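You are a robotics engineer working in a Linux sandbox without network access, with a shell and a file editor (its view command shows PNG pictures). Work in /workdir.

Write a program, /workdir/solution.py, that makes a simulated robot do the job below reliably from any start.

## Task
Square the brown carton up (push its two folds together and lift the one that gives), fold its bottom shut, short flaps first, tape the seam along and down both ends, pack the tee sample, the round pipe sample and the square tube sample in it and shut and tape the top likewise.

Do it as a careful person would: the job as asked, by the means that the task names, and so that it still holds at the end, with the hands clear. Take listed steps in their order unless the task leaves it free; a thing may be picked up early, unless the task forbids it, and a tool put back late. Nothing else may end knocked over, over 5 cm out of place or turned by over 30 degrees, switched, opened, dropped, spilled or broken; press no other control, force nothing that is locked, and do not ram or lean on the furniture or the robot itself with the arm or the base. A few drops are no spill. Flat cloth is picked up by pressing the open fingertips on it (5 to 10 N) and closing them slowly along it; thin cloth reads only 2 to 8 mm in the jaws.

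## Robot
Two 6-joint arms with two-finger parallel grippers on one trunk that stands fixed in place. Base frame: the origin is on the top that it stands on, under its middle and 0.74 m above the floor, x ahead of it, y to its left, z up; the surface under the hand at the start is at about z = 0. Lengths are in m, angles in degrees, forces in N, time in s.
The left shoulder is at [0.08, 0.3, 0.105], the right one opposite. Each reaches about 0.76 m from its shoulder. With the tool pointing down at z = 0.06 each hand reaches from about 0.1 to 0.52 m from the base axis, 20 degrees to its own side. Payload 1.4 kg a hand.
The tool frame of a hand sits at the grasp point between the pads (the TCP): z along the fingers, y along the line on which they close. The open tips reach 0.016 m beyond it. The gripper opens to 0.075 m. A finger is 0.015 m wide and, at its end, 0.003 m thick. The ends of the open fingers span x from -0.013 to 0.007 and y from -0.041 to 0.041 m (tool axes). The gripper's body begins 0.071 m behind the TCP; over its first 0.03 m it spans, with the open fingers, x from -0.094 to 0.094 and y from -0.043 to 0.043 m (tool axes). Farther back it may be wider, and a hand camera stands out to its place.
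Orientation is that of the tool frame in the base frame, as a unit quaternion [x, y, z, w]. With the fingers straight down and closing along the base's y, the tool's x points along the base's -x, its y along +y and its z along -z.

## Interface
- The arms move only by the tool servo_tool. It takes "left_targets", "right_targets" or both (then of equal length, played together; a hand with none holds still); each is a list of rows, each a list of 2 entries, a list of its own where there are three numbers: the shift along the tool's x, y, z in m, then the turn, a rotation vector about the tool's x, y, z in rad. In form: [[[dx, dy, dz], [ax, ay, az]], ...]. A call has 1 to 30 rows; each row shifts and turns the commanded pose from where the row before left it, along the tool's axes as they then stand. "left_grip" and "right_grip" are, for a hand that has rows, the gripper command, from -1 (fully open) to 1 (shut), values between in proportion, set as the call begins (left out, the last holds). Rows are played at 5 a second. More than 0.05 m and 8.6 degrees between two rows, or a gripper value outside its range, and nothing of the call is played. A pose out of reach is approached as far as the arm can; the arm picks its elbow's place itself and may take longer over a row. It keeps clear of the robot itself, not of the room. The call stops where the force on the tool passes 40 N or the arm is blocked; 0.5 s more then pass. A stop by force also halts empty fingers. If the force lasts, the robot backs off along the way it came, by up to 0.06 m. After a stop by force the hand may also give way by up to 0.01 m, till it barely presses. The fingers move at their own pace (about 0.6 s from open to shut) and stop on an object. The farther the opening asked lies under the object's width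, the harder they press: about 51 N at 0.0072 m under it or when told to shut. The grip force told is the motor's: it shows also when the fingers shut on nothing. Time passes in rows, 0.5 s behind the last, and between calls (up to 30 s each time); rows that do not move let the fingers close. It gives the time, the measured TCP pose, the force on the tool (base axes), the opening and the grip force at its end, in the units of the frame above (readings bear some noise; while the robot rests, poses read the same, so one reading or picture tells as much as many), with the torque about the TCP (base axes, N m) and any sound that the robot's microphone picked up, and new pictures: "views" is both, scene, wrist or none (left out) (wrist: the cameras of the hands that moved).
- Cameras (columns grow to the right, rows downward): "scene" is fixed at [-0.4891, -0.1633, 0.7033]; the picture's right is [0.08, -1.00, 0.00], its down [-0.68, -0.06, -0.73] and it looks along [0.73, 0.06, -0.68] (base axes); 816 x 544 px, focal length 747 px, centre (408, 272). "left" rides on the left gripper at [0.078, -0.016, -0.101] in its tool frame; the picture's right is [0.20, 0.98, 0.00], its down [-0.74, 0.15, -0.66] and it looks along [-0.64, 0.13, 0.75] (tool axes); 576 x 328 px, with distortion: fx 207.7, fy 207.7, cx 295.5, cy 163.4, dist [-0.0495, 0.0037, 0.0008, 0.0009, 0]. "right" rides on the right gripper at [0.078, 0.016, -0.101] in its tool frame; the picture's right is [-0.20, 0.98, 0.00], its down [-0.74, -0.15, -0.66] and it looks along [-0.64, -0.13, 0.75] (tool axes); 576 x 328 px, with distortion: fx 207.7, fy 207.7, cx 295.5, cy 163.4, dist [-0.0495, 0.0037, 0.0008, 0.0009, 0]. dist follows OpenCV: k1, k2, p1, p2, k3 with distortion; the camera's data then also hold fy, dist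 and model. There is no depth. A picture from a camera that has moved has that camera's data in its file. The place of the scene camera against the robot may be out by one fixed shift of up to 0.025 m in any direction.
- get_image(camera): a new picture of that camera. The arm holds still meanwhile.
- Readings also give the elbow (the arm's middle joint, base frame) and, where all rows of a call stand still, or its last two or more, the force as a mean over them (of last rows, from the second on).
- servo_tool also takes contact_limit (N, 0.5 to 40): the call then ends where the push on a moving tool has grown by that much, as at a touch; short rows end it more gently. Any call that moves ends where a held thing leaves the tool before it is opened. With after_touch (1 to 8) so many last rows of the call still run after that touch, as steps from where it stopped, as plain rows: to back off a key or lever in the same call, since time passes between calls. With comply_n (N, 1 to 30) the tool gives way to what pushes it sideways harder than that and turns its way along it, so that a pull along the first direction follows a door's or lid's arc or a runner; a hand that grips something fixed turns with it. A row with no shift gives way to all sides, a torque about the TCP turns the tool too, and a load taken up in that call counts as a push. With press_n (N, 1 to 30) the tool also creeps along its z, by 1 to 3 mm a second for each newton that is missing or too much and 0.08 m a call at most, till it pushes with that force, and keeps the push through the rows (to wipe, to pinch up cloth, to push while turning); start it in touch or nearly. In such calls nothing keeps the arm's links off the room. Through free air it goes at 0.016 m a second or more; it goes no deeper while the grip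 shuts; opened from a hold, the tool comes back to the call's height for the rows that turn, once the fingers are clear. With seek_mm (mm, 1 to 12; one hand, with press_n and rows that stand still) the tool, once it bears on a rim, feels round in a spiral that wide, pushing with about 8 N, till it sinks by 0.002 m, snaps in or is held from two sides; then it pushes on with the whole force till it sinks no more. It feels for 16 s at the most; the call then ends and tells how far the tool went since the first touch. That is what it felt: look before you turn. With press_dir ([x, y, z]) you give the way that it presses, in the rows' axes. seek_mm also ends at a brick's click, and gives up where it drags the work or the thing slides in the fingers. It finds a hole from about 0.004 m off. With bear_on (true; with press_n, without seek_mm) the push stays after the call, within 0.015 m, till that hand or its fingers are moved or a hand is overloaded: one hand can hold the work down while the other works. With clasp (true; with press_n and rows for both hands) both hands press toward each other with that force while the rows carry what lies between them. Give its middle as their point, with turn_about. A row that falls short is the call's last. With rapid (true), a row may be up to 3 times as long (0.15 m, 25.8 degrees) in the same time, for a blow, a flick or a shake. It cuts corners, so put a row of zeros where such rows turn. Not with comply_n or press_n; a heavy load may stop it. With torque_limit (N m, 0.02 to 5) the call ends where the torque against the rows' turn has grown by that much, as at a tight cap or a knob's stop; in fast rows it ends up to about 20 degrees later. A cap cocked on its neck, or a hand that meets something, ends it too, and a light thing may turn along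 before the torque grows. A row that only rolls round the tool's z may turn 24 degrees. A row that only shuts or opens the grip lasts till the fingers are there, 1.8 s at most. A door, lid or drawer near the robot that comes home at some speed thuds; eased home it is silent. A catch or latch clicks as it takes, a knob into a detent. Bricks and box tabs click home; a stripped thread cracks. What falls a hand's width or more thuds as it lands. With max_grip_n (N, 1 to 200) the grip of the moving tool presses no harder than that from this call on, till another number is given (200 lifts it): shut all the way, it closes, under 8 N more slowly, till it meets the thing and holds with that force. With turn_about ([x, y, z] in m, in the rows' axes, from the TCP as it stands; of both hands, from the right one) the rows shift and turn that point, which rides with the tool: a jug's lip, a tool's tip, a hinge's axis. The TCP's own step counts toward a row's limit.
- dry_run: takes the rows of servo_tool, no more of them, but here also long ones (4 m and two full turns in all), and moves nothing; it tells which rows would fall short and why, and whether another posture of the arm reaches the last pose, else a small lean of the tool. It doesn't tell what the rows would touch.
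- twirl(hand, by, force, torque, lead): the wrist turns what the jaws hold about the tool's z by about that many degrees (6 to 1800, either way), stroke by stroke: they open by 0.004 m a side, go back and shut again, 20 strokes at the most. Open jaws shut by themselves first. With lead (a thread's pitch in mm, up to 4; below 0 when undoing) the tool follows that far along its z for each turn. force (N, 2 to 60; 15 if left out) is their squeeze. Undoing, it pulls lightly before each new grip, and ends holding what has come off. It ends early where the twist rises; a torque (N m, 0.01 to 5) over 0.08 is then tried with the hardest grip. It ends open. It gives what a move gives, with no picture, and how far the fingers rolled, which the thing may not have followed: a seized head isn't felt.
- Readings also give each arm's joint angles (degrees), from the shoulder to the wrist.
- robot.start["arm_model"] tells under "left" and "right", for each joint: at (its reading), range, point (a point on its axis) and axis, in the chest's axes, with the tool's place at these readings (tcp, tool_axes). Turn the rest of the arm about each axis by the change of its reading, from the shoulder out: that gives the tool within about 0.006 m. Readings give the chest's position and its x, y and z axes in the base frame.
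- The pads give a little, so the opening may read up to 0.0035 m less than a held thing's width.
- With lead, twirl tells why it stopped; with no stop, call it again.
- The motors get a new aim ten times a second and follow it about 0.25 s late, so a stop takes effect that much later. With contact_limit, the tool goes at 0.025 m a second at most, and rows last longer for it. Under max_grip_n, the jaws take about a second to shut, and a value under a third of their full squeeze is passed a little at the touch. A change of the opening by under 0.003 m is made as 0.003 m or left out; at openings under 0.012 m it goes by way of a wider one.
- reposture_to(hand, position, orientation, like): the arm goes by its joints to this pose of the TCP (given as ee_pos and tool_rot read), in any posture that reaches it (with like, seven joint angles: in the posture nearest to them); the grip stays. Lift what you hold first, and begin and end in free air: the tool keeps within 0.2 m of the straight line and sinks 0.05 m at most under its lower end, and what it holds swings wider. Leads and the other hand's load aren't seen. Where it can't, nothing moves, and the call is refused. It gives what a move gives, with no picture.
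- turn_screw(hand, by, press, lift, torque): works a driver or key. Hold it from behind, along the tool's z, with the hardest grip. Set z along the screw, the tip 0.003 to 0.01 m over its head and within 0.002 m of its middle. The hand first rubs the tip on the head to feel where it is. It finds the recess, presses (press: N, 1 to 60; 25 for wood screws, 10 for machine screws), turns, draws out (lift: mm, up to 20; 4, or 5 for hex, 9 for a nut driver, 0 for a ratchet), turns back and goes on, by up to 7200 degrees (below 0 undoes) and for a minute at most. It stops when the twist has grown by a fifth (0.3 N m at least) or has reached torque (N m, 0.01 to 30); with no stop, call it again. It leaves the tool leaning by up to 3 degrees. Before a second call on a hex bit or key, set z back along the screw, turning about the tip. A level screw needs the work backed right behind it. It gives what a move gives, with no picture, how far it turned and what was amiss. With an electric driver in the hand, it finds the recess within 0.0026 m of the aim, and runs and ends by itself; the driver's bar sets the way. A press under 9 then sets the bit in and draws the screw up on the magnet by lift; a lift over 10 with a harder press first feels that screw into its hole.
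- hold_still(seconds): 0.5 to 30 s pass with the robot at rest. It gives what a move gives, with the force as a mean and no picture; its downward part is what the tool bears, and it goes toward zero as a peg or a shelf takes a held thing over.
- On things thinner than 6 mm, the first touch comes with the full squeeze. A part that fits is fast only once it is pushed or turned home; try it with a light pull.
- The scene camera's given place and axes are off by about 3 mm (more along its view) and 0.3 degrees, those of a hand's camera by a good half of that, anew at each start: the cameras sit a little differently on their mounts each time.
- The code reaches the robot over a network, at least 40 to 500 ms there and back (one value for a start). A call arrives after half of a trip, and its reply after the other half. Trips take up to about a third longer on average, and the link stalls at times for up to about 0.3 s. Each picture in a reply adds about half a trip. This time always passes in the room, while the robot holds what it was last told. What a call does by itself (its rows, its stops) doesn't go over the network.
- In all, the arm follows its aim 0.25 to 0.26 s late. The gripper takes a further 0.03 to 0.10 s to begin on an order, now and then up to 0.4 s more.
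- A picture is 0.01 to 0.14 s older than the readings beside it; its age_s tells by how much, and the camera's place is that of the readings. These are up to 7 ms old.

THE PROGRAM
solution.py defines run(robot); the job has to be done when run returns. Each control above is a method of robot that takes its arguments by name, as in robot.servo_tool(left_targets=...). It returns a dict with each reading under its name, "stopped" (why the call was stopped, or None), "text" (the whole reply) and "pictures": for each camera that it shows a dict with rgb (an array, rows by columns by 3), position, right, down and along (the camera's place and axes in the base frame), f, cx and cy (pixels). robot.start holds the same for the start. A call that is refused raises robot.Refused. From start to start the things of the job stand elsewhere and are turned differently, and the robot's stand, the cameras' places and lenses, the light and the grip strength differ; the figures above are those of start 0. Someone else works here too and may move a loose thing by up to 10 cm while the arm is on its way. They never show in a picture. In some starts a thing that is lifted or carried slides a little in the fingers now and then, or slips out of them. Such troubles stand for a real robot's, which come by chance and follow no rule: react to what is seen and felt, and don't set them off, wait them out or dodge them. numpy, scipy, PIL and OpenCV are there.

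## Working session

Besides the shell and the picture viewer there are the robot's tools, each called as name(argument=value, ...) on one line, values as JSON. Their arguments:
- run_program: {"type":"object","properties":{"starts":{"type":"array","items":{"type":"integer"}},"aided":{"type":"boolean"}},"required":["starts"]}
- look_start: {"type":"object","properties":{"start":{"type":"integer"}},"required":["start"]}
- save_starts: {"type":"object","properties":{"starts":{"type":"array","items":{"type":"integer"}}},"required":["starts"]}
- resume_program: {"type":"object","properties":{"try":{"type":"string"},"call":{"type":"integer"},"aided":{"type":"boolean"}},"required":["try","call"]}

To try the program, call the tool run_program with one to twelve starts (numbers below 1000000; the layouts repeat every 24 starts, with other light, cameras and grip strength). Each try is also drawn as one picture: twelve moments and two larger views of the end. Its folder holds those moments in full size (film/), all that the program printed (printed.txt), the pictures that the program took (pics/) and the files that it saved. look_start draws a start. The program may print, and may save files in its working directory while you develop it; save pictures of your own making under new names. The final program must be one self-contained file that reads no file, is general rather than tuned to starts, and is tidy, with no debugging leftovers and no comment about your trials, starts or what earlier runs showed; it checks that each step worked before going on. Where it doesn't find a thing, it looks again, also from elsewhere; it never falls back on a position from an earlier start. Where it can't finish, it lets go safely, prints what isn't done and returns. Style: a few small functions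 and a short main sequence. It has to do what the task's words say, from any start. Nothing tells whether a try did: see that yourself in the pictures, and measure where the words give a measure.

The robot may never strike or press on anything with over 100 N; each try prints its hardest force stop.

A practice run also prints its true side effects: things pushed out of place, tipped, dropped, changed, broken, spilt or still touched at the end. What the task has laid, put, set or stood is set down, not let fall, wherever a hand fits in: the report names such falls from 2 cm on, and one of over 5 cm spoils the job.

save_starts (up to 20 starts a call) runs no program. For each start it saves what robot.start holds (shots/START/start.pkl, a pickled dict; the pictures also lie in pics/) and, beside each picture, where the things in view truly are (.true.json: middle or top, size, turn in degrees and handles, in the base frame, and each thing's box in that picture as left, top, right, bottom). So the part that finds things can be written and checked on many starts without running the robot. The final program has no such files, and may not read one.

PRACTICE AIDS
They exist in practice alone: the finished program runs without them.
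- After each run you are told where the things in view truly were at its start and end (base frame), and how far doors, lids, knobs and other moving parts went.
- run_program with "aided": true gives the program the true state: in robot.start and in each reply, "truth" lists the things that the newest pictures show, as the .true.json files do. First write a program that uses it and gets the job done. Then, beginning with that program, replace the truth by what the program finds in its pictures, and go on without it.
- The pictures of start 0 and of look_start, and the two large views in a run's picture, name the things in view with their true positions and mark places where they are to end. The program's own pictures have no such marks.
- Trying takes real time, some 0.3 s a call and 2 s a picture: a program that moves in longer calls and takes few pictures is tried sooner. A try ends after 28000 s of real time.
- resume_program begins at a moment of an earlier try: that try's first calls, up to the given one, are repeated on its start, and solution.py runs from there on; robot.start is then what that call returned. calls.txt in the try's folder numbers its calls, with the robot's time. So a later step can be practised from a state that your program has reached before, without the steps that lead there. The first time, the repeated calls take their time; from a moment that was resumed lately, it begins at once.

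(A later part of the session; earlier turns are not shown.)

```bash
cd /workdir && cat mk.sh dev/harness.py dev/up.py dev/gun2.py dev/p27.py dev/p29.py dev/last.py dev/hist.py dev/crop.py dev/lib.py dev/mock.py
```

```text
#!/bin/bash
# mk.sh [-r RUN CALL] files...
cd /workdir; cat src/[a-y]_*.py dev/harness.py > solution.py
if [ "$1" = -r ]; then python3 - "$2" "$3" >> solution.py <<'P'
import sys,glob,pickle,zlib,base64
d=[x for x in sorted(glob.glob('/workdir/runs/*')) if x.split('/')[-1].startswith(sys.argv[1])][0]
S=[e[1] for e in pickle.load(open(d+'/log.pkl','rb')) if e[1]['n']==int(sys.argv[2])];s=S[-1];s.update({k:S[0][k] for k in('sent','goal','side','push','bias')})
s['r']={k:v for k,v in s['r'].items() if k not in('pictures','truth')}
print('STATE=%r'%base64.b64encode(zlib.compress(pickle.dumps(s))))
P
shift 3; fi
cat "$@" >> solution.py; python3 -c "import ast;ast.parse(open('/workdir/solution.py').read())"
# ---- development harness (not part of the final program)
import pickle,time,base64,zlib,traceback
np.set_printoptions(precision=4,suppress=True,linewidth=200)
def I(v): return '('+','.join(str(int(round(x))) for x in v)+')'
class Dev(Bot):
    def __init__(s,robot,state=None):
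        Bot.__init__(s,robot);s.n=0;s.truth={};s.log=[];s.mem={}
        if state:
            if 'cmd' in state: state.update(sent=state.pop('cmd'),solids=state.pop('world'))
            state.pop('r',0);state.pop('now',0);s.__dict__.update(state)
        s.note(s.now);s.t0=time.time()
    def note(s,r):
        s.truth_now={t['name']:t for t in r.get('truth',[]) or []};s.truth.update(s.truth_now)
    def keep(s):
        d={k:v for k,v in s.__dict__.items() if k not in('robot','log','now','truth_now','t0') and not k.startswith('_')}
        d['seen']=s.truth_now;d['r']={k:v for k,v in s.now.items() if k not in('pictures','truth','text')};s.log.append(('',pickle.loads(pickle.dumps(d))))
    def call(s,control,**a):
        if s.n: s.keep()
        r=Bot.call(s,control,**a);s.n+=1;s.note(r)
        msg=[l for l in r.get('text','').split('\n') if 'out of reach' in l or 'stopped' in l or 'sound' in l or 'heard' in l]
        if msg: print(f'   >>#{s.n}',[l[:40]+'..'+l[-110:] if len(l)>160 else l for l in msg])
        s.keep();return r
    def play(s,paths,grips=(),**o):
        for h,p in paths.items():
            q,m=ik(h,p)
            if m.min()<0: print('! reach',h,I(q[m.argmin()]),round(m.min(),1),int(m.argmin()),len(p))
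            c=s.room(h,q,skip=[k for k in s.solids if k!='leaflet']+['table','arm']).min()
            if c<0: print(f'! room #{s.n}',h,round(c,3))
        Bot.play(s,paths,grips,**o)
        if len(paths)==2:
            c=s.room(L,ik(L,s.goal[L])[0],skip=list(s.solids)+['table'])
            if c<0: print(f'! arms #{s.n}',round(c,3))
    def force(s,h): return np.array(s.now.get(h+'_mean force',s.now[h+'_wrist_force']))
    def say(s,tag,*hs):
        print(f'#{s.n} {tag} t{s.now["time"]:.0f}',*[f'|{h[0]} p{I(s.pose(h)[:3,3]*1000)} e{I((s.pose(h)-s.goal[h])[:3,3]*1000)} a{I(deg(rotvec(s.pose(h)[:3,:3]@s.goal[h][:3,:3].T)))} F{I(s.force(h))} g{s.gap(h)*1000:.0f}' for h in hs],carton_state(s))
def part(b,n): return b.truth_now.get(('brown carton '+n).strip())
def W(b):
    for k in('left','right','back'):
        t=part(b,k+' wall')
        if t: return 180-t['now'] if k=='back' else t['now']
    return 90
def cpose(b):
    """true pose of the carton: origin mid of the walls, x to the right wall, y to the top, z to the back wall"""
    w=rad(W(b));s=V(np.cos(w),0,np.sin(w));n=V(s[2],0,-s[0])
    Q={'left wall':(V(-.11,0,0)-n*.002,n),'right wall':(V(.11,0,0)+n*.002,-n),'back wall':(s*.075+V(0,0,.002),V(0,0,-1)),'':(-s*.075-V(0,0,.002),V(0,0,1))};P={k:v[0] for k,v in Q.items()}
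    for w,(p,n) in Q.items():
        w=w.split(' ')[0] or 'front'
        for e,k in(('top',1),('bottom',-1)):
            t=part(b,f'{w} {e} flap')
            if t: a=rad(t['now']);P[f'{w} {e} flap']=p+n*.0375*np.sin(a)+V(0,k*(.05+.0375*np.cos(a)),0)
    K=[k for k in P if part(b,k)]
    if len(K)<3: return None
    A=np.array([P[k] for k in K],float);B=np.array([part(b,k)['centre'] for k in K])
    r=Rotation.align_vectors(B-B.mean(0),A-A.mean(0))[0].as_matrix();return T(B.mean(0)-r@A.mean(0),r)
def carton_state(b):
    if 'MOCK' in globals(): return ''
    g=lambda n:(f"{part(b,n)['now']:.0f}" if part(b,n) else '?');o=f'W{W(b):.1f}'
    for e in('bottom','top'): o+=' '+e[0].upper()+'/'.join(g(f'{w} {e} flap') for w in('left','right','front','back'))
    M=cpose(b)
    if M is not None: o+=f" C{I(M[:3,3]*1000)}{I(Rotation.from_matrix(M[:3,:3]).as_euler('ZYX',degrees=True))}"
    return o
def thing(b,n): t=b.truth[n];return flat(*t['centre'][:2],t['yaw'])
def tent(M): return solid(M,[[1,0,0],[-1,0,0],[0,0,1],[0,-.94,.342],[0,.94,.342]],(.21,.21,.265,.093,.093))
def see_world(b):
    if 'leaflet' in b.truth: b.solids['leaflet']=tent(thing(b,'leaflet'))
    if 'red tape gun' in b.truth and not len(b.load[R]): b.solids['gun']=box(thing(b,'red tape gun'),(-.154,-.063,0),(.154,.063,.058))
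def run(robot):
    b=Dev(robot,pickle.loads(zlib.decompress(base64.b64decode(STATE))) if 'STATE' in globals() else None)
    try: see_world(b);job(b)
    except Trouble as e: print('TROUBLE',e,[f'{f.name}:{f.lineno}' for f in traceback.extract_tb(e.__traceback__)][1:-1])
    except Exception: print(traceback.format_exc())
    b.keep();pickle.dump(b.log,open('log.pkl','wb'));print('END call',b.n);print('\n'+' '*2500)
def stand(b,G):
    if 'MOCK' in globals(): return G
    M=cpose(b);w=rad(W(b));return flat(*M[:2,3],yaw_of(M))
def skew(b): return 0 if 'MOCK' in globals() else 1/np.tan(rad(W(b)))
def flap(S,o,a,H=.177,rho=.05,along=0):
    """point on the outer face of the flap whose wall faces o, and the way to push"""
    o=V(*o,0);e=.11 if o[0] else .077;n=o*np.cos(rad(a))+Z*np.sin(rad(a));t=Z*np.cos(rad(a))-o*np.sin(rad(a))
    return xf(S,o*e+Z*(H-.004*abs(o[0]))+t*rho+n*.004+np.cross(Z,o)*along),-S[:3,:3]@n
def pointing(head,pitch,roll): return rz(head)@ry(pitch)@rx(roll)@FLANGE
def best(b,h,p,heads,pitches,rolls,prefer=0,**kw):
    G=np.array(np.meshgrid(heads,pitches,rolls)).reshape(3,-1);M=T(p,pointing(*G))@TIP
    k=np.minimum(b.fit(h,M,**kw),.025)+prefer*G[1]/1e4;i=k.argmax();print(h,'best',I(G[:,i]),round(k[i]-prefer*G[1,i]/1e4,3),I(ik(h,M[i])[0]));return M[i,:3,:3]
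SAG={L:V(0,0,.009),R:V(0,0,.002)}
def standing(b,S,H,ups):
    b.solids={k:v for k,v in b.solids.items() if not k.startswith('c')};b.solids['carton']=box(S,(-.114,-.08,0),(.114,.08,H+.004))
    for o in ups:
        lo,hi=V(-.114,-.08,H),V(.114,.08,H+.076);k=0 if o[0] else 1
        if o[k]>0: lo[k]=hi[k]-.008
        else: hi[k]=lo[k]+.008
        b.solids[f'c{o}']=box(S,lo,hi)
def cs(b): return [k for k in b.solids if k.startswith('c')]
def choose(b,h,PN,heads,pitches,rolls,**kw):
    G=np.array(np.meshgrid(heads,pitches,rolls)).reshape(3,-1);A=pointing(*G)
    f=np.min([b.fit(h,T(p,A)@TIP,*k,**kw) for p,n,*k in PN],0);c=np.min([A[:,:,2]@n for p,n,*k in PN],0)
    i=(np.minimum(f,.02)+.02*c).argmax();print(h,'choose',I(G[:,i]),round(f[i],3),int(deg(np.arccos(c[i]))),I(ik(h,T(PN[0][0],A[i])@TIP)[0]));return A[i]
NAT=T((.141,-.050,.029),rz(-5))
GB=np.array([[0,0,0,.028],[-.05,.025,0,.03],[-.108,.051,0,.058],[-.18,.013,0,.02],[-.22,.013,0,.02],[-.26,.013,0,.02],[-.285,.013,0,.02]])
GRASP=T((-.205,.014,-.006),down(180));GI=inv(GRASP)
WEIGHT=(V(0,0,4.5),xf(GI,(-.12,.03,0)))
def gun_at(x,z,g): return T((x,0,z),ry(-g)@np.array([[-1,0,0],[0,0,1],[0,1,0.]]))
def gun_err(b,S):
    """true minus read place of the gun's middle, in the frame S"""
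    if 'MOCK' in globals() or 'red tape gun' not in b.truth_now: return V(0,0,0)
    return S[:3,:3].T@(V(*b.truth_now['red tape gun']['centre'])-xf(b.pose(R)@GI@inv(NAT),(0,0,.029)))
def take_gun(b):
    M=thing(b,'red tape gun')@NAT@GRASP;b.mem['gunhome']=M
    b.travel(R,shift(M,0,0,.08));b.grip(R,-.6);b.settle(R);b.move(R,M,.015);b.settle(R);b.grip(R,1)
    b.solids.pop('gun');b.load[R]=np.c_[xf(GI,GB[:,:3]),GB[:,3]];b.push[R]=[WEIGHT]
    b.move(R,shift(M,0,0,.08),.015)
def job(b):
    H=.177
    def see(G):
        b.look('scene');S=stand(b,G);standing(b,S,H+.045,[]);return S,yaw_of(S)
    S,y=see(flat(.371,-.21,-46));u,v=S[:3,0],S[:3,1];b.relax(L,R)
    b.play({R:line(b.goal[R],shift(b.goal[R],*Z*.05),.008)+line(shift(b.goal[R],*Z*.05),shift(b.goal[R],*Z*.06-v*.05)),L:line(b.goal[L],shift(b.goal[L],*v*.012-u*.1))})
    S,y=see(S);G=flat(.31,-.2,-50)
    As=choose(b,R,[(xf(K,(.134,0,.1)),-K[:3,0]) for K in(S,)],range(0,100,10),range(20,85,5),range(-120,121,20),gap=0)
    both=lambda h,C,d=0:T(xf(C,(-.114-d,0,.1))+SAG[L],pointing(yaw_of(C),22,0))@TIP if h==L else T(xf(C,(.117+d,0,.1)),As)@TIP
    b.travel(L,both(L,S,.03));b.grip(L,-1);b.travel(R,both(R,S,.03));b.settle(L);b.settle(R);b.play({h:line(b.goal[h],both(h,S),.01) for h in BASE})
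    b.push={L:[(u*3,END)],R:[(-u*3,END)]};b.play({h:[both(h,c) for c in line(S,G,.008,2)] for h in BASE});b.relax(L,R)
    b.play({h:line(b.goal[h],both(h,G,.025),.01) for h in BASE});S,y=see(G);b.say('slid');u,v=S[:3,0],S[:3,1]
    take_gun(b)
    AL=pointing(y,20,0);lt=lambda x,yy,z:T(xf(S,(x,yy,H+z))+SAG[L]+Z*.005,AL)@TIP
    b.travel(L,lt(-.085,0,.085));b.settle(L);b.move(L,lt(-.085,0,.042),.01)
    for z,F,g in((.03,5,-.6),(.018,11,-.2),(.008,16,.1),(.003,21,.2)):
        b.push[L]=[(V(0,0,-F),END)];b.steer({L:line(b.goal[L],lt(-.085,0,z),.004)},{L:g});b.say(str(F),L)
    b.look('scene');S=stand(b,S);standing(b,S,H,[]);Q=S@T((0,0,H+.0025),rz(180))
    g=lambda x,z,a:Q@gun_at(x,z,a)@GRASP
    b.travel(R,g(-.16,-.04,88));b.settle(R);b.look('scene');b.say('gun',R,L);print(gun_err(b,Q),b.truth['red tape gun'])
def job(b):
    H=.177
    b.look('scene');S=stand(b,flat(.308,-.198,-48));standing(b,S,H+.045,[]);y=yaw_of(S);Q=S@T((0,0,H+.0025),rz(180));t=Q[:3,0]
    corr=Q[:3,:3]@V(.003,.008,.002);SG=-4
    def g(x,z,a): M=shift(Q@gun_at(x,z,a)@GRASP,*corr);return T(M[:3,3],rot(t*rad(SG))@M[:3,:3])
    lt=lambda x,yy,z,A:T(xf(S,(x,yy,H+.0025+z))+SAG[L]+Z*.002,A)@TIP
    A1=pointing(y,45,0);A2=pointing(y-33,45,0)
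    print([I(ik(L,M)[0]) for M in(lt(-.005,0,.07,A1),lt(-.005,0,0,A1),lt(-.025,.058,.03,A2))])
    b.relax(L);b.move(L,lt(-.085,0,.07,pointing(y,30,0)));b.move(L,lt(-.01,0,.065,pointing(y,36,0)),grip=-.9);b.settle(L);b.move(L,lt(-.005,0,.04,pointing(y,40,0)),.01)
    for z,F,gr in((.025,4,-.6),(.01,10,-.3),(0,15,-.1),(0,19,-.1)):
        b.push[L]=[(V(0,0,-F),END)];b.play({L:line(b.goal[L],lt(-.005,0,z,A1),.004)},{L:gr})
    b.say('hold',L);standing(b,S,H,[])
    b.travel(R,g(-.16,-.05,96));b.settle(R);RO=GI[:3,3]
    def go(x,z,a,F,tag,steer=0,**kw):
        b.push[R]=[WEIGHT,(t*F[0]-Z*F[1],RO)];(b.steer if steer else b.play)({R:line(b.goal[R],g(x,z,a),.006,3)},**kw)
        N=inv(Q)@shift(b.pose(R),*-corr);N=T(N[:3,3],rx(-SG)@N[:3,:3])@GI;b.say(tag+' ro'+I(N[:3,3]*1000),R)
    go(-.13,-.05,96,(0,0),'near');go(-.1265,-.05,96,(4,0),'press')
    go(-.1265,-.02,96,(4,-2),'up');go(-.1265,0,94,(4,-2),'up');go(-.122,.016,92,(3,-2),'up',views='scene')
    go(-.095,.016,90,(3,0),'over');go(-.085,.0125,88,(3,12),'top',views='scene')
    b.relax(L);b.play({L:line(b.goal[L],lt(-.01,0,.025,A1),.01)+line(lt(-.01,0,.025,A1),lt(-.025,.058,.025,A2))},{L:1});b.say('free',L);b.settle(L)
    b.move(L,lt(-.025,.058,0,A2),.008);b.press(L,(0,0,-17));b.say('side',L)
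    go(-.03,.0125,76,(3,11),'top');go(.03,.0125,64,(3,11),'top',views='scene');go(.095,.0125,45,(3,9),'top')
    go(.114,.0125,42,(3,5),'edge');go(.124,.008,40,(0,4),'corner');go(.1265,-.005,40,(-4,3),'down');go(.1265,-.055,40,(-4,3),'down',views='scene')
    go(.1265,-.055,62,(-4,2),'tilt');go(.131,-.058,75,(-4,2),'tilt');go(.134,-.062,86,(-4,3),'tilt',views='scene');go(.136,-.08,88,(-3,4),'pull');go(.17,-.08,88,(0,0),'off',views='scene')
import sys;sys.path.insert(0,'/workdir/dev')
from tools import *
d=sorted(glob.glob('/workdir/runs/*_start*'))[-int(os.environ.get('K',1))];print(d)
for l in open(d+'/printed.txt'):
    if l.strip(): print(l.rstrip()[:int(os.environ.get('W',260))])
cams=sys.argv[1] if len(sys.argv)>1 else 's'
n=int(sys.argv[2]) if len(sys.argv)>2 else 3;sc=float(sys.argv[3]) if len(sys.argv)>3 else .6
ims=[]
for f in sorted(glob.glob(d+'/pics/*.png')):
    b=os.path.basename(f)
    if b.split('_')[1][0] in cams and not b.startswith('000'):
        im=cv2.imread(f)
        if 's' in cams and im.shape[0]<400: im=cv2.resize(im,(816,465))
        im=(255*(im/255.)**.8).astype(np.uint8);cv2.putText(im,b[:-4],(5,25),0,.8,(0,255,255),2);ims.append(im)
if len(sys.argv)>4: ims=eval('ims['+sys.argv[4]+']')
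tile(ims or [np.zeros((8,8,3),np.uint8)],n,scale=sc)
# carton state and hands after each call of a run: hist.py RUN FROM TO
import sys;sys.path.insert(0,'/workdir/dev')
from lib import *
exec(open('/workdir/dev/harness.py').read())
d=sorted(glob.glob(f'/workdir/runs/{sys.argv[1]}*'))[0];seen=set()
for _,s in pickle.load(open(d+'/log.pkl','rb')):
    if s['n'] in seen or not int(sys.argv[2])<=s['n']<=int(sys.argv[3]): continue
    seen.add(s['n']);b=Dev.__new__(Dev);b.__dict__.update(s);b.now=s['r'];b.truth_now=s.get('seen',s['truth']);b.say('',*[{'l':L,'r':R}[c] for c in (sys.argv[4] if len(sys.argv)>4 else '')])
# crop.py x0 y0 x1 y1 ncols scale [slice]: crops of the last run's scene pictures
import sys;sys.path.insert(0,'/workdir/dev')
from lib import *
d=sorted(glob.glob('/workdir/runs/*_start*'))[-int(os.environ.get('K',1))];x0,y0,x1,y1,n=map(int,sys.argv[1:6]);ims=[]
for f in sorted(glob.glob(d+'/pics/*scene.png')):
    if '/000' in f: continue
    im=(255*(cv2.imread(f)[y0:y1,x0:x1]/255.)**.8).astype(np.uint8);cv2.putText(im,os.path.basename(f)[:3],(3,14),0,.45,(0,255,255),1);ims.append(im)
if len(sys.argv)>7: ims=eval('ims['+sys.argv[7]+']')
tile(ims,n,scale=float(sys.argv[6]))
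import sys,json,os,glob,pickle,time
for f in sorted(glob.glob('/workdir/src/[a-y]_*.py')): exec(open(f).read())
np.set_printoptions(precision=4,suppress=True,linewidth=200)
def I(v): return '('+','.join(str(int(round(x))) for x in v)+')'
def start(s): return pickle.load(open(f'/workdir/shots/{s}/start.pkl','rb'))
def things(s,c): return {t['name']:t for t in json.load(open(f'/workdir/shots/{s}/pics/000_{c}.true.json'))['things']}
def truth(s): return {**things(s,'scene'),**things(s,'left'),**things(s,'right')}
def loadpic(path):
    p={k:(np.array(v) if isinstance(v,list) else v) for k,v in json.load(open(path[:-4]+'.json')).items()}
    p['rgb']=cv2.imread(path)[:,:,::-1].copy();return p
def tile(ims,n,path='/workdir/viz/a.png',scale=1):
    h=max(i.shape[0] for i in ims);w=max(i.shape[1] for i in ims)
    ims=[cv2.copyMakeBorder(i,0,h-i.shape[0],0,w-i.shape[1],0) for i in ims]
    while len(ims)%n: ims.append(ims[0]*0)
    o=np.vstack([np.hstack(ims[i:i+n]) for i in range(0,len(ims),n)])
    if scale!=1:o=cv2.resize(o,None,fx=scale,fy=scale,interpolation=cv2.INTER_AREA if scale<1 else cv2.INTER_CUBIC)
    cv2.imwrite(path,o)
LAY=[s for s in range(24) if s!=21]
def campose(p): return T(p['position'],Rotation.from_matrix(np.stack([p['right'],p['down'],p['along']],1)).as_matrix())
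def proj(pic,K,P):
    P=xf(inv(K),P);x=P[...,0]/P[...,2];y=P[...,1]/P[...,2]
    if 'dist' in pic:
        k1,k2,p1,p2,k3=pic['dist'];r=x*x+y*y;f=1+k1*r+k2*r*r+k3*r**3
        x,y=x*f+2*p1*x*y+p2*(r+2*x*x),y*f+p1*(r+2*y*y)+2*p2*x*y
    return np.stack([pic['f']*x+pic['cx'],pic.get('fy',pic['f'])*y+pic['cy']],-1)
# kinematic stand-in: catches crashes, reach and self-collision before a real run
import sys,io,contextlib,os;sys.path.insert(0,'/workdir/dev');os.chdir('/tmp')
G={'__name__':'sol','MOCK':1};exec(open('/workdir/solution.py').read(),G);globals().update({k:v for k,v in G.items() if k!='__name__'})
import base64,zlib,json
class Mock:
    class Refused(Exception): pass
    def __init__(s,k):
        s.start=pickle.load(open(f'/workdir/shots/{k%24}/start.pkl','rb'));s.pics=s.start['pictures'];D={}
        for c in ('scene','left','right'):
            for t in json.load(open(f'/workdir/shots/{k%24}/pics/000_{c}.true.json'))['things']: D[t['name']]=t
        s.start['truth']=list(D.values());s.cmd={h:T(s.start[h+'_ee_pos'],Rotation.from_quat(s.start[h+'_tool_rot']).as_matrix()) for h in BASE}
        if 'STATE' in G:
            st=pickle.loads(zlib.decompress(base64.b64decode(G['STATE'])));s.cmd=st.get('cmd') or st['sent'];s.start=dict(st['r'],truth=list(st['truth'].values()),pictures=s.pics)
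        s.r=dict(s.start,text='',stopped=None)
    def servo_tool(s,views=None,**a):
        s.r=r=dict(s.r)
        for h in BASE:
            for d,w in a.get(h+'_targets',[]): s.cmd[h]=s.cmd[h]@T(d,rot(w))
            M=s.cmd[h];r[h+'_ee_pos']=[*M[:2,3],max(M[2,3],-.016*M[2,2])];r[h+'_tool_rot']=Rotation.from_matrix(M[:3,:3]).as_quat()
            if h+'_grip' in a: r[h+'_finger_gap']=.0375*(1-a[h+'_grip'])
        r['time']+=.5+.2*max(len(a.get(h+'_targets',[])) for h in BASE);return r
    def get_image(s,camera): return {'pictures':s.pics,'truth':s.start['truth']}
o=io.StringIO()
with contextlib.redirect_stdout(o): G['run'](Mock(int(sys.argv[1])))
for l in o.getvalue().split('\n'):
    if l.strip() and (not l.startswith('#') or len(sys.argv)>2): print(l[:200])
```

```bash
cd /workdir && cat dev/p21.py dev/p22.py dev/p23.py dev/p24.py dev/p25.py dev/p26.py; cat dev/p9.py dev/p11.py dev/p10.py dev/p12.py dev/cart.py
```

```text
def cnow(b,G,z):
    if 'MOCK' in globals(): return G
    M=cpose(b);return flat(*M[:2,3],yaw_of(M),z)
def job(b):
    G=T((.335,-.265,.079),rz(-81));y0,z0=.005,.02
    C=T((.287,-.212,.079),rz(-67))
    def both(h,C,d=0): return C@T((-.114-d,y0,z0),rx(70)@ry(116))@TIP if h==L else T(xf(C,(.12+d,y0,z0)),rz(yaw_of(C))@rx(56)@ry(37)@down(-90))@TIP
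    u=G[:3,0];b.push={L:[(u*3,END)],R:[(-u*3,END)]}
    b.play({h:[both(h,c) for c in line(C,G,.008,2)] for h in(L,R)});b.push={L:[],R:[]}
    b.play({h:line(b.goal[h],both(h,G,.03),.01) for h in(L,R)},views='scene');b.say('slid')
    C=cnow(b,G,.079);u=C[:3,0];b.solids['carton']=box(C,(-.114,-.126,-.079),(.114,.126,.079))
    b.travel(R,fk(R,V(-65,25,70,60,0,0)))
    H=V(0,-.05,.077);ps=60
    def pin(B,d=0,phi=0): return B@T(H,rx(-phi))@T((-.04,-.055-d,0),rz(-ps)@frame((0,1,0),(-1,0,0)))@T((0,0,-d))
    t=time.time();b.travel(L,pin(C,.028),grip=0);b.settle(L);b.say(f'pre {time.time()-t:.1f}',L)
    b.move(L,pin(C),.01,views='both');b.say('in',L)
    b.grip(L,1);b.say('grip',L)
    G=T((.33,-.23,.079),rz(-60))
    at=lambda a,d:lerp(C,G,(a/90)**2)@T((0,0,.126*np.sin(rad(a))+.079*np.cos(rad(a))-.079+d),rx(-a))
    b.push[L]=[(V(0,0,1.5),V(0,0,.09))]
    for a in range(0,90,15):
        b.play({L:[pin(at(k,.01*min(1,k/15)),0,25*k/90) for k in range(a+3,a+16,3)]},views='scene' if a%30 else 'none');b.say(f'turn{a+15}',L)
    b.play({L:[pin(at(90,.01-.012*t),0,25*(1-t)) for t in np.linspace(0,1,8)]});b.say('down',L)
    b.push[L]=[];b.grip(L,0);b.move(L,pin(at(90,0),.03),.01,views='scene');b.say('out')
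SAG={L:V(0,0,.009),R:V(0,0,.002)}
def job(b):
    b.look('scene');S=stand(b,flat(.332,-.241,-53));y=yaw_of(S);b.solids={k:v for k,v in b.solids.items() if k!='carton'};b.push={L:[],R:[]}
    O={L:(-1,0),R:(1,0)};u=S[:3,0]
    def at(h,a,d=0,rho=.056):
        p,n=flap(S,O[h],a,rho=rho);return T(p-n*d+SAG[h],pointing(y,np.interp(a,(0,60,110,150),(0,35,46,54)),0) if h==L else pointing(-5,70,-100))@TIP
    def arc(h,A,F,**kw):
        for a0,a1 in zip(A,A[1:]):
            b.push[h]=[(flap(S,O[h],min(a1,115))[1]*F*min(1,.2+a1/60),END)]
            back=-b.push[h][0][0]@u*u
            o=OTHER[h];b.push[o]=[(back*(a1<90)*(1 if h==R else .4)+hold[o],END)]
            b.steer({h:[at(h,a) for a in np.linspace(a0,a1,int(abs(a1-a0)/5)+2)[1:]],o:[b.goal[o]]},**kw);b.say(str(a1),h)
    hold={L:0,R:0}
    wall=lambda d,z:T(xf(S,(-.114-d,0,z))+SAG[L],pointing(y,0,0))@TIP
    b.move(L,shift(b.goal[L],0,0,.05))
    b.solids['carton']=box(S,(-.12,-.08,0),(.12,.08,.252))
    b.travel(L,wall(.025,.16),grip=-1);b.travel(R,at(R,0,.05),grip=1);b.settle(L);b.settle(R);b.say('pre',L,R)
    b.play({L:line(b.goal[L],wall(0,.16),.01),R:line(b.goal[R],at(R,0,.015),.01)})
    arc(R,(0,15,30,45,60,78,95),6);b.look('scene')
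    b.relax(L);b.play({L:line(b.goal[L],wall(.025,.16))+line(wall(.025,.16),wall(.025,.28))+line(wall(.025,.28),wall(-.018,.28))},{L:-.3})
    b.goal[L]=b.touch(L,wall(-.018,.257));b.say('top',L);hold[L]=V(0,0,-5)
    arc(R,(95,112,129,146),7);b.hold(28);b.hold(12);b.say('held',R)
    b.relax(R);b.move(R,at(R,90,.015),.008);b.say('rest',R)
    rim=lambda z:T(xf(S,(.093,0,z)),pointing(-5,70,-60))@TIP
    b.move(R,rim(.205));b.settle(R);b.goal[R]=b.touch(R,rim(.18));hold[R]=V(0,0,-8);b.press(R,hold[R]);b.say('rim',R)
    b.relax(L);b.play({L:line(b.goal[L],wall(-.018,.28))+line(wall(-.018,.28),wall(.025,.28))+line(wall(.025,.28),at(L,0,.02))},{L:.4},views='scene')
    S=stand(b,S);b.settle(L);b.move(L,at(L,0),.01)
    arc(L,(0,15,30,45,60,78,95,112,129,146),6.5);b.hold(28);b.hold(12);b.say('held',L);b.look('scene')
    b.relax(L);b.move(L,at(L,90,.015),.008);b.relax(R)
    b.play({h:line(b.goal[h],shift(b.goal[h],0,0,.03)) for h in O},views='scene');b.say('rel')
def job(b):
    b.look('scene');S=stand(b,flat(.336,-.243,-52));y=yaw_of(S);b.relax(L,R);u,v=S[:3,0],S[:3,1];H=.177
    def at(h,a,d=0,rho=.056):
        p,n=flap(S,(-1,0),a,rho=rho);return T(p-n*d+SAG[h],pointing(y,np.interp(a,(0,60,110,150),(0,35,46,54)),0))@TIP
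    wall=lambda d,z:T(xf(S,(-.114-d,0,z))+SAG[L],pointing(y,0,0))@TIP
    b.play({L:line(b.goal[L],wall(-.018,.28))+line(wall(-.018,.28),wall(.025,.28))+line(wall(.025,.28),at(L,0,.02))},{L:0})
    standing(b,S,H,[(0,1),(0,-1),(-1,0)])
    As=choose(b,R,[(xf(S,(.134,0,H-.016)),-u)],range(0,100,10),range(20,85,5),range(-120,121,20),gap=0)
    stop=lambda d,z=0:T(xf(S,(.114+.003+d,0,H-.016+z))+SAG[R],As)@TIP
    b.nudge(R,(0,0,.015));b.travel(R,stop(.025));b.settle(R);b.settle(L)
    b.play({R:line(b.goal[R],stop(0),.01),L:line(b.goal[L],at(L,0),.01)});b.say('pre',L,R)
    A=(0,15,30,45,60,78,95,112,129,146)
    for a0,a1 in zip(A,A[1:]):
        F=flap(S,(-1,0),min(a1,110))[1]*6.5*min(1,.2+a1/60);b.push={L:[(F,END)],R:[(-(F@u)*u*(a1<90),END)]}
        b.steer({L:[at(L,a) for a in np.linspace(a0,a1,5)[1:]],R:[b.goal[R]]});b.say(str(a1),L,R)
    b.hold(28);b.hold(12);b.say('held',L);b.look('scene')
    b.relax(L,R);b.play({L:line(b.goal[L],at(L,90,.015),.008)+line(at(L,90,.015),at(L,60,.04)),R:line(b.goal[R],stop(.025))},views='scene');b.say('rel')
    # long flaps
    S=stand(b,S);y=yaw_of(S);standing(b,S,H,[(0,1),(0,-1)]);O={L:(0,1),R:(0,-1)}
    fl=lambda h,a:flap(S,O[h],a,rho=.053,along=-.01*O[h][1])
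    PN=lambda h:[(fl(h,a)[0]-d*fl(h,a)[1],fl(h,a)[1],k+['arm']) for a,d,k in((0,.03,[]),(45,0,cs(b)),(90,.018,cs(b)[1:]))]
    ax={L:choose(b,L,PN(L),y-np.arange(10,70,10),range(15,60,5),range(-100,101,20),gap=0),R:choose(b,R,PN(R),range(-30,70,10),range(35,85,5),range(-120,121,20),gap=0)}
    def lf(h,a,d=0): p,n=fl(h,a);return T(p-n*d+SAG[h],ax[h])@TIP
    b.grip(L,1);b.travel(L,lf(L,0,.03));b.travel(R,lf(R,0,.03),grip=1);b.settle(L);b.settle(R)
    b.play({h:line(b.goal[h],lf(h,0),.01) for h in O},views='scene');b.say('pre',L,R)
    A=(0,15,30,45,60,75,90)
    for a0,a1 in zip(A,A[1:]):
        b.push={h:[(fl(h,a1)[1]*10*min(1,.1+a1/50),END)] for h in O}
        b.steer({h:[lf(h,a) for a in np.linspace(a0,a1,4)[1:]] for h in O});b.say(str(a1),L,R)
    b.hold(28);b.hold(12);b.say('held',L,R);b.look('scene')
    b.relax(L,R);b.play({h:[lf(h,a) for a in range(85,25,-5)]+line(lf(h,30),lf(h,30,.025)) for h in O},views='scene');b.say('rel')
def job(b):
    H=.177
    def see(G):
        b.look('scene');S=stand(b,G);standing(b,S,H,[(0,1),(0,-1)]);return S,yaw_of(S)
    S,y=see(flat(.316,-.213,-48))
    wall=lambda d,z:T(xf(S,(-.114-d,0,z))+SAG[L],pointing(y,0,0))@TIP
    b.travel(L,wall(.025,.15),grip=-1);b.settle(L);b.move(L,wall(0,.15),.01)
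    for o in((-1,0),(1,0)):
        h=R;pn=lambda a:flap(S,o,a,rho=np.interp(a,(90,150),(.045,.058)))
        n=unit(V(0,0,-1)+S[:3,:3]@V(*o,0)*.2)
        A=choose(b,R,[(pn(80)[0]+Z*.02,n),(pn(150)[0],n,['carton']+[k for k in cs(b) if 0])],range(-40,91,10),range(60,89,4),range(-170,180,10),gap=0)
        at=lambda a,d=0:T(pn(a)[0]-pn(a)[1]*d+SAG[h],A)@TIP
        b.travel(h,at(80,.02));b.settle(h);b.move(h,at(85),.01)
        Q=(85,105,122,138,150)
        for a0,a1 in zip(Q,Q[1:]):
            F=pn(min(a1,125))[1]*np.interp(a1,(85,135),(1,7));b.push={R:[(F,END)],L:[(-(F@S[:3,0])*S[:3,0]*(o[0]<0),END)]}
            b.steer({h:[at(a) for a in np.linspace(a0,a1,4)[1:]],L:[b.goal[L]]});b.say(str(a1),h)
        b.hold(30);b.hold(30);b.say('held',h)
        b.relax(L,R);b.play({h:[at(a) for a in range(148,84,-3)]+line(at(85),at(85,.03)),L:[b.goal[L]]});b.say('rel')
    b.move(L,wall(.04,.15));b.move(L,T(xf(S,(-.16,0,.24)),pointing(y,20,0))@TIP)
    S,y=see(S)
    O={L:(0,1),R:(0,-1)};v=S[:3,1];gap=.04
    fl=lambda h,a:flap(S,O[h],a,rho=.053,along=.08 if h==L else -.035)
    PN=[(fl(R,a)[0]-d*fl(R,a)[1],fl(R,a)[1],k) for a,d,k in((0,.03,[]),(45,0,cs(b)),(90,.018,cs(b)[1:]))]
    ax={L:pointing(y,20,0),R:choose(b,R,PN,range(-30,100,10),range(35,85,5),range(-120,121,20),gap=0)}
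    def lf(h,a,d=0): p,n=fl(h,a);return T(p-n*d+SAG[h]+(h==L)*(Z*.005-v*gap/2),ax[h])@TIP
    b.travel(R,lf(R,0,.03))
    b.move(L,shift(lf(L,0,.014),*S[:3,0]*-.05),grip=1-gap/.0375);b.settle(L);b.settle(R);b.move(L,lf(L,0,.014),.015)
    b.play({h:line(b.goal[h],lf(h,0),.01) for h in O},views='scene');b.say('pre',L,R)
    A=((0,0),(12,12),(26,26),(40,40),(40,60),(40,78),(40,91),(50,91),(65,91),(78,91),(90,91))
    for a0,a1 in zip(A,A[1:]):
        a0,a1=dict(zip(O,a0)),dict(zip(O,a1))
        F={h:fl(h,a1[h])[1]*10*min(1,.1+a1[h]/50) for h in O};F[R]=F[R]-v*((F[R]+F[L])@v)*.7
        b.push={h:[(F[h],END+(h==L)*V(0,gap/2,0))] for h in O}
        b.steer({h:[lf(h,a) for a in np.linspace(a0[h],a1[h],4)[1:]] for h in O});b.say(str(a1[L])+'/'+str(a1[R]),L,R)
    b.hold(28);b.say('held',L,R);b.look('scene')
    b.relax(R);b.push[L]=[(V(0,0,-19),END)];b.play({R:line(b.goal[R],lf(R,90,.04),.01),L:[b.goal[L]]});b.say('one',L)
    b.steer({L:[b.goal[L]]*2},views='both');b.say('one',L)
def job(b):
    H=.177
    def see(G):
        b.look('scene');S=stand(b,G);standing(b,S,H,[(0,1),(0,-1)]);return S,yaw_of(S)
    S,y=see(flat(.328,-.229,-47));u,v=S[:3,0],S[:3,1];b.relax(L,R)
    AL=pointing(y,20,0);lt=lambda x,yy,z:T(xf(S,(x,yy,H+z))+SAG[L]+Z*.005,AL)@TIP
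    AR=pointing(y+90,42,0);AF=pointing(y+70,42,0)
    def rf(a,d=0): p,n=flap(S,(0,-1),a,rho=.058,along=-.04);return T(p-n*d+SAG[R],AF)@TIP
    rw=lambda d:T(xf(S,(-.005,-.083-d,H-.02))+SAG[R],AR)@TIP
    print([I(ik(R,M)[0]) for M in(rf(0,.025),rw(.02))],b.fit(R,[rf(0,.025),rw(.02)],gap=.075))
    b.nudge(L,-u*.03);b.move(L,lt(-.14,.077,.022),grip=-.2);b.settle(L);b.move(L,lt(-.055,.077,.022),.015);b.settle(L);b.grip(L,1);b.say('pinch',L)
    b.travel(R,rf(0,.025));b.settle(R);b.move(R,rf(0),.01);b.say('pre',R)
    A=(0,12,24,36,50,68,88)
    for a0,a1 in zip(A,A[1:]):
        F=flap(S,(0,-1),a1*.85)[1]*min(11,5+a1/4);b.push={R:[(F,END)],L:[(-(F@v)*v*.8,END)]}
        b.follow({R:[rf(a) for a in np.linspace(a0,a1,4)[1:]],L:[b.goal[L]]});b.say(str(a1),L,R)
    b.hold(25);b.say('held',R);b.relax(L,R)
    b.play({R:[rf(a) for a in range(86,24,-5)]+line(rf(25),rf(0,.025))+line(rf(0,.025),rw(.02)),L:[b.goal[L]]},views='scene');b.say('rel')
    S=stand(b,S);b.grip(R,-1);b.settle(R);b.move(R,rw(0),.01);gap=.04
    def lf(a,d=0): p,n=flap(S,(0,1),a,rho=.055,along=.03);return T(p-n*d+SAG[L]+Z*.005-v*gap/2,AL)@TIP
    b.grip(L,1-gap/.0375);b.move(L,lf(0,.01),.015);b.settle(L);b.say('pre',L,R)
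    A=(0,12,24,36,50,68,88)
    for a0,a1 in zip(A,A[1:]):
        F=flap(S,(0,1),a1*.85)[1]*min(11,5+a1/4);b.push={L:[(F,END+V(0,gap/2,0))],R:[(-(F@v)*v*.8,END)]}
        b.follow({L:[lf(a) for a in np.linspace(a0,a1,4)[1:]],R:[b.goal[R]]});b.say(str(a1),L,R)
    b.hold(25);b.say('held',L);b.look('scene');b.relax(L,R)
    b.play({L:[lf(a) for a in range(86,24,-5)]+line(lf(25),lt(-.085,.03,.1))+line(lt(-.085,.03,.1),lt(-.085,0,.08)),R:line(b.goal[R],rw(.02))},views='both');b.say('rel')
    S=stand(b,S);b.grip(L,-.9);b.settle(L);b.move(L,lt(-.085,0,.042),.01)
    for z,F,g in((.03,5,-.6),(.018,11,-.2),(.008,16,.1),(.003,21,.2)):
        b.push[L]=[(V(0,0,-F),END)];b.steer({L:line(b.goal[L],lt(-.085,0,z),.004)},{L:g});b.say(str(F),L)
    b.look('scene');b.say('hold',L)
def job(b):
    H=.177
    def see(G):
        b.look('scene');S=stand(b,G);standing(b,S,H,[(0,-1)]);return S,yaw_of(S)
    S,y=see(flat(.354,-.215,-46));u,v=S[:3,0],S[:3,1];b.relax(L,R)
    AL=pointing(y,20,0);lt=lambda x,yy,z:T(xf(S,(x,yy,H+z))+SAG[L]+Z*.005,AL)@TIP
    lw=lambda d,z=0:T(xf(S,(-.04,.083+d,H-.014+z))+SAG[L],pointing(y-28,40,0))@TIP
    AF=pointing(y+75,38,0);rt=lambda d,z:T(xf(S,(-.04,-.081+d,H+z))+SAG[R],AF)@TIP
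    b.play({L:line(b.goal[L],lw(.02,.07))+line(lw(.02,.07),lw(.02)),R:line(b.goal[R],rt(-.025,.058))},{L:1,R:1});b.settle(L);b.settle(R)
    b.play({L:line(b.goal[L],lw(0),.01),R:line(b.goal[R],rt(0,.058),.01)});b.say('pre',L,R)
    for d,z,F in((.008,.057,5),(.015,.056,8),(.022,.054,11),(.03,.051,13),(.04,.046,13),(.048,.036,10)):
        b.push={R:[(v*F-Z*F*d*10,END)],L:[(-v*F,END)]}
        b.steer({R:line(b.goal[R],rt(d,z),.004),L:[b.goal[L]]});b.say(str(F),L,R)
    for a in(65,78,89):
        p,n=flap(S,(0,-1),a,rho=.056,along=-.04);F=flap(S,(0,-1),a*.9)[1]*11;b.push={R:[(F,END)],L:[(-(F@v)*v,END)]}
        b.steer({R:line(b.goal[R],T(p+SAG[R],AF)@TIP,.005),L:[b.goal[L]]});b.say(str(a),L,R)
    b.hold(25);b.relax(L,R);b.play({R:line(b.goal[R],rt(.04,.046),.008)+line(rt(.04,.046),rt(-.01,.07)),L:line(b.goal[L],lw(.02))+line(lw(.02),lw(.02,.1))},views='scene');b.say('rel')
    S=stand(b,S);b.move(L,lt(-.085,0,.08),grip=-.9);b.settle(L);b.move(L,lt(-.085,0,.042),.01)
    for z,F,g in((.03,5,-.6),(.018,11,-.2),(.008,16,.1),(.003,21,.2)):
        b.push[L]=[(V(0,0,-F),END)];b.steer({L:line(b.goal[L],lt(-.085,0,z),.004)},{L:g});b.say(str(F),L)
    b.look('scene');b.say('hold',L)
def drag(b,G):
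    K={L:T((-.06,.02,.01),ry(-15)@down(90))@TIP,R:T((.10,.03,.013),ry(8)@down(90))@TIP}
    C=cframe(b)
    for h in K: b.travel(h,shift(C@K[h],0,0,.04),grip=1)
    C=cframe(b)
    for h in K: b.goal[h]=b.touch(h,C@K[h]);b.press(h,(0,0,-4))
    for i in range(2):
        C=cframe(b);n=int(max(dist(C,G)[0]/.012,dist(C,G)[1]/3))+1
        b.play({h:[lerp(C,G,(k+1)/n)@inv(C)@b.goal[h] for k in range(n)] for h in K},tag='drag')
        if 'MOCK' in globals(): break
    b.push={L:[],R:[]};b.play({h:line(b.pose(h),shift(b.pose(h),0,0,.04)) for h in K},tag='up')
def fold(th): return V(.11+.15*np.cos(rad(th)),0,.004+.15*np.sin(rad(th)))
def job(b):
    G=T((.205,-.105,0),rz(-60))
    drag(b,G)
    C=G if 'MOCK' in globals() else cframe(b);u=C[:3,0]
    gl=lambda x,z:C@T((x,0,z),rz(-18)@ry(-38)@down(90))@TIP
    gr=lambda x,z,t=28:C@T((x,0,z),ry(t)@down(90))@TIP
    b.travel(R,gr(.28,.04));b.travel(L,gl(-.125,.04))
    b.goal[L]=b.touch(L,gl(-.125,.006));b.press(L,(0,0,-14),'anchor')
    z0=b.touch(R,gr(.28,.002))[2,3]-gr(0,0)[2,3];print('z0',z0)
    b.move(R,gr(.275,z0+.006));b.settle(R)
    M=b.touch(R,gr(.25,z0+.006),far=.04);b.move(R,shift(M,0,0,.001),'in')
    b.press(L,u*8+V(0,0,-14));M=b.goal[R];A=V(-.11,0,.004)
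    for th,f in((2,8),(8,14),(14,18),(20,16),(28,12),(38,9),(50,6),(62,4),(76,3),(90,3)):
        d=C[:3,:3]@(fold(th)-fold(2));b.push[R]=[(-f*(C[:3,:3]@unit(fold(th)-A)),V(0,0,.016))]
        b.move(R,T(M[:3,3]+d,C[:3,:3]@ry(28-th*.4)@down(90)),f'th{th}',ds=.008,wait=1,views='both' if th in(38,90) else 'none')
    b.push[R]=[];g=b.goal[R];b.move(R,shift(g,*(u*.06)),'rel',ds=.01,wait=5,views='scene');b.move(R,b.goal[R],'wait',wait=25)
P0=V(0,0,.016)
def W(b): return 180-b.truth['brown carton back wall']['now']
def trial(b,tl,tr,h,fs=(5,10,16,22,28)):
    C=cframe(b);u=C[:3,0];b.quiet=True;b.bias[R]*=0
    gl=lambda x,z:C@T((x,0,z),rz(-18)@ry(-tl)@down(90))@TIP
    gr=lambda x,z:C@T((x,0,z),ry(tr)@down(90))@TIP
    b.play({L:line(b.goal[L],gl(-.116,.035)),R:line(b.goal[R],gr(.28,.03))})
    b.goal[L]=b.touch(L,gl(-.116,.006));b.press(L,(0,0,-14))
    z0=b.touch(R,gr(.28,.0))[2,3]-gr(0,0)[2,3]
    b.move(R,gr(.28,z0+h+.006));b.move(R,gr(.27,z0+h));b.settle(R)
    b.move(R,gr(.25,z0+h),ds=.005);o=[]
    loc=lambda k:xf(inv(C)@b.pose(k),P0)*1000
    for f in fs:
        b.push[L]=[(u*f*.8+V(0,0,-max(14,f*.7)),P0)];b.push[R]=[(-u*f,P0)];b.play({k:[b.goal[k]]*3 for k in(L,R)})
        p=loc(R);o.append(f'F{f} x{p[0]:.0f} z{p[2]-z0*1000:.1f} W{W(b):.1f}')
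        if W(b)>3.5 or p[0]<225: break
    for i in range(2):
        b.move(R,shift(b.goal[R],0,0,.008),ds=.004,wait=1);p=loc(R);o.append(f'up x{p[0]:.0f} z{p[2]-z0*1000:.1f} W{W(b):.1f}')
    print(b.n,tl,tr,h,f'z0 {z0*1000:.1f} L',I(loc(L)),I(b.force(R)),'|'.join(o))
    b.move(R,shift(b.goal[R],0,0,-.016),ds=.004)
    b.push={L:[(V(0,0,-8),P0)],R:[]};b.play({k:[b.goal[k]]*3 for k in(L,R)});b.move(R,shift(b.goal[R],*(u*.03)))
    b.push[L]=[];b.move(L,shift(b.goal[L],*(-u*.01+V(0,0,.02))));print('  after',W(b))
def job(b):
    b.push[L]=[];b.move(L,shift(b.goal[L],0,0,.02))
    for a in((38,28,.009),(46,28,.007),(46,6,.004),(30,6,.004),(30,28,.008),(38,28,.004)):
        trial(b,*a)
P0=V(0,0,.016)
def fold(th): return V(.11+.15*np.cos(rad(th)),0,.004+.15*np.sin(rad(th)))
def job(b):
    b.quiet=False;C=cframe(b);u=C[:3,0]
    M=T(b.pose(R)[:3,3]*(1,1,0)+b.goal[R][:3,3]*(0,0,1),b.goal[R][:3,:3]);A=V(-.11,0,.004)
    for th,f in((10,26),(14,24),(20,20),(28,16),(38,12),(50,9),(62,7),(76,5),(90,4)):
        d=C[:3,:3]@(fold(th)-fold(7));b.push[R]=[(-f*(C[:3,:3]@unit(fold(th)-A)),P0)]
        b.push[L]=[(u*f*.8+V(0,0,-max(14,f*.7)),P0)]
        N=T(xf(M,P0)+d,C[:3,:3]@ry(max(28-th*.6,-3))@down(90))@T(-P0)
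        b.play({R:line(b.goal[R],N,.008),L:[b.goal[L]]},tag=f'th{th}',views='both' if th in(38,90) else 'none')
    b.push[R]=[];g=b.goal[R];b.move(R,shift(g,*(u*.06)),'rel',ds=.01,wait=5,views='scene');b.move(R,b.goal[R],'wait',wait=25)
P0=V(0,0,.016)
def fold(th): return V(.11+.15*np.cos(rad(th)),0,.004+.15*np.sin(rad(th)))
def W(b):
    N=b.truth_now
    return 180-N['brown carton back wall']['now'] if 'brown carton back wall' in N else N['brown carton left wall']['now']
def cf(b):
    t=b.truth['brown carton'];return T((*t['centre'][:2],0),rz(t['yaw']))
def job(b):
    b.quiet=False;C=cf(b);u=C[:3,0]
    for i in range(4): b.move(R,b.goal[R],'hold',wait=28)
    b.push[R]=[];g=b.goal[R]
    for th in(80,65,50,35,20): b.move(R,shift(g,*(C[:3,:3]@(fold(th)-fold(90))+u*.0003*(90-th))),f'back{th}',ds=.01)
    b.move(R,shift(b.goal[R],*(u*.02+V(0,0,.02))),'wait',wait=25,views='scene')
    C=cf(b);w=W(b);PC=V(0,.008,-.004)
    O=C[:3,:3]@ry(-20)@down(90,15)
    PC[1]*=np.sign((O.T@-u)[1])
    at=lambda th,dx=0:T(xf(C,fold(th)+V(dx+.003,0,.003)),O)@T(-PC)
    b.move(R,at(w,.02),'pre');b.move(R,at(w,0),'at',ds=.005)
    for th,h,n in((w+5,4,2),(55,5,3),(70,5,4),(85,5,7),(88,4,12)):
        b.push[R]=[(-u*h+V(0,0,-n),PC)];b.play({R:line(b.goal[R],at(th),.008)},tag=f'th{th}')
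    b.push[L]=[];b.move(L,shift(b.goal[L],*(-u*.02+V(0,0,.02))),'Lout',views='scene')
    b.travel(L,fk(L,V(-40,-25,110,55,0,0)),'Laway',views='scene')
    for th,h,n in((100,2,10),(115,1,7),(130,0,5),(145,0,4)):
        b.push[R]=[(-u*h+V(0,0,-n),PC)];b.play({R:line(b.goal[R],at(th),.008)},tag=f'th{th}',views='scene' if th>140 else 'none')
    b.push[R]=[]
    for th in(130,115,100,85,70): b.move(R,at(th,.003),f'back{th}',ds=.01)
    b.move(R,shift(b.goal[R],*(u*.02+V(0,0,.02))),'wait',wait=25,views='scene')
def W(b):
    N=b.truth_now
    return 180-N['brown carton back wall']['now'] if 'brown carton back wall' in N else N['brown carton left wall']['now'] if 'brown carton left wall' in N else N['brown carton right wall']['now']
def part(b,n): return V(*b.truth['brown carton '+n]['centre'])
def cpose(b):
    """true pose of the carton: origin mid of the walls, x to the right wall, y to the top, z to the back wall"""
    w=rad(W(b));s=V(np.cos(w),0,np.sin(w));n=V(s[2],0,-s[0])
    Q={'left wall':(V(-.11,0,0)-n*.002,n),'right wall':(V(.11,0,0)+n*.002,-n),'back wall':(s*.075+V(0,0,.002),V(0,0,-1)),'':(-s*.075-V(0,0,.002),V(0,0,1))};P={k:v[0] for k,v in Q.items()}
    for w,(p,n) in Q.items():
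        w=w.split(' ')[0] or 'front'
        for e,k in(('top',1),('bottom',-1)):
            t=b.truth_now.get(f'brown carton {w} {e} flap')
            if t: a=rad(t['now']);P[f'{w} {e} flap']=p+n*.0375*np.sin(a)+V(0,k*(.05+.0375*np.cos(a)),0)
    K=[k for k in P if ('brown carton '+k).strip() in b.truth_now]
    A=np.array([P[k] for k in K],float);B=np.array([b.truth_now[('brown carton '+k).strip()]['centre'] for k in K])
    r=Rot.align_vectors(B-B.mean(0),A-A.mean(0))[0].as_matrix();return T(B.mean(0)-r@A.mean(0),r)
def cshow(b):
    if 'MOCK' in globals(): return
    M=cpose(b);print('   carton',I(M[:3,3]*1000),I(Rot.from_matrix(M[:3,:3]).as_euler('ZYX',degrees=True)),f'W{W(b):.0f}','tips',*[I(xf(inv(M)@b.pose(h),(0,0,.016))*1000) for h in(L,R)])
```

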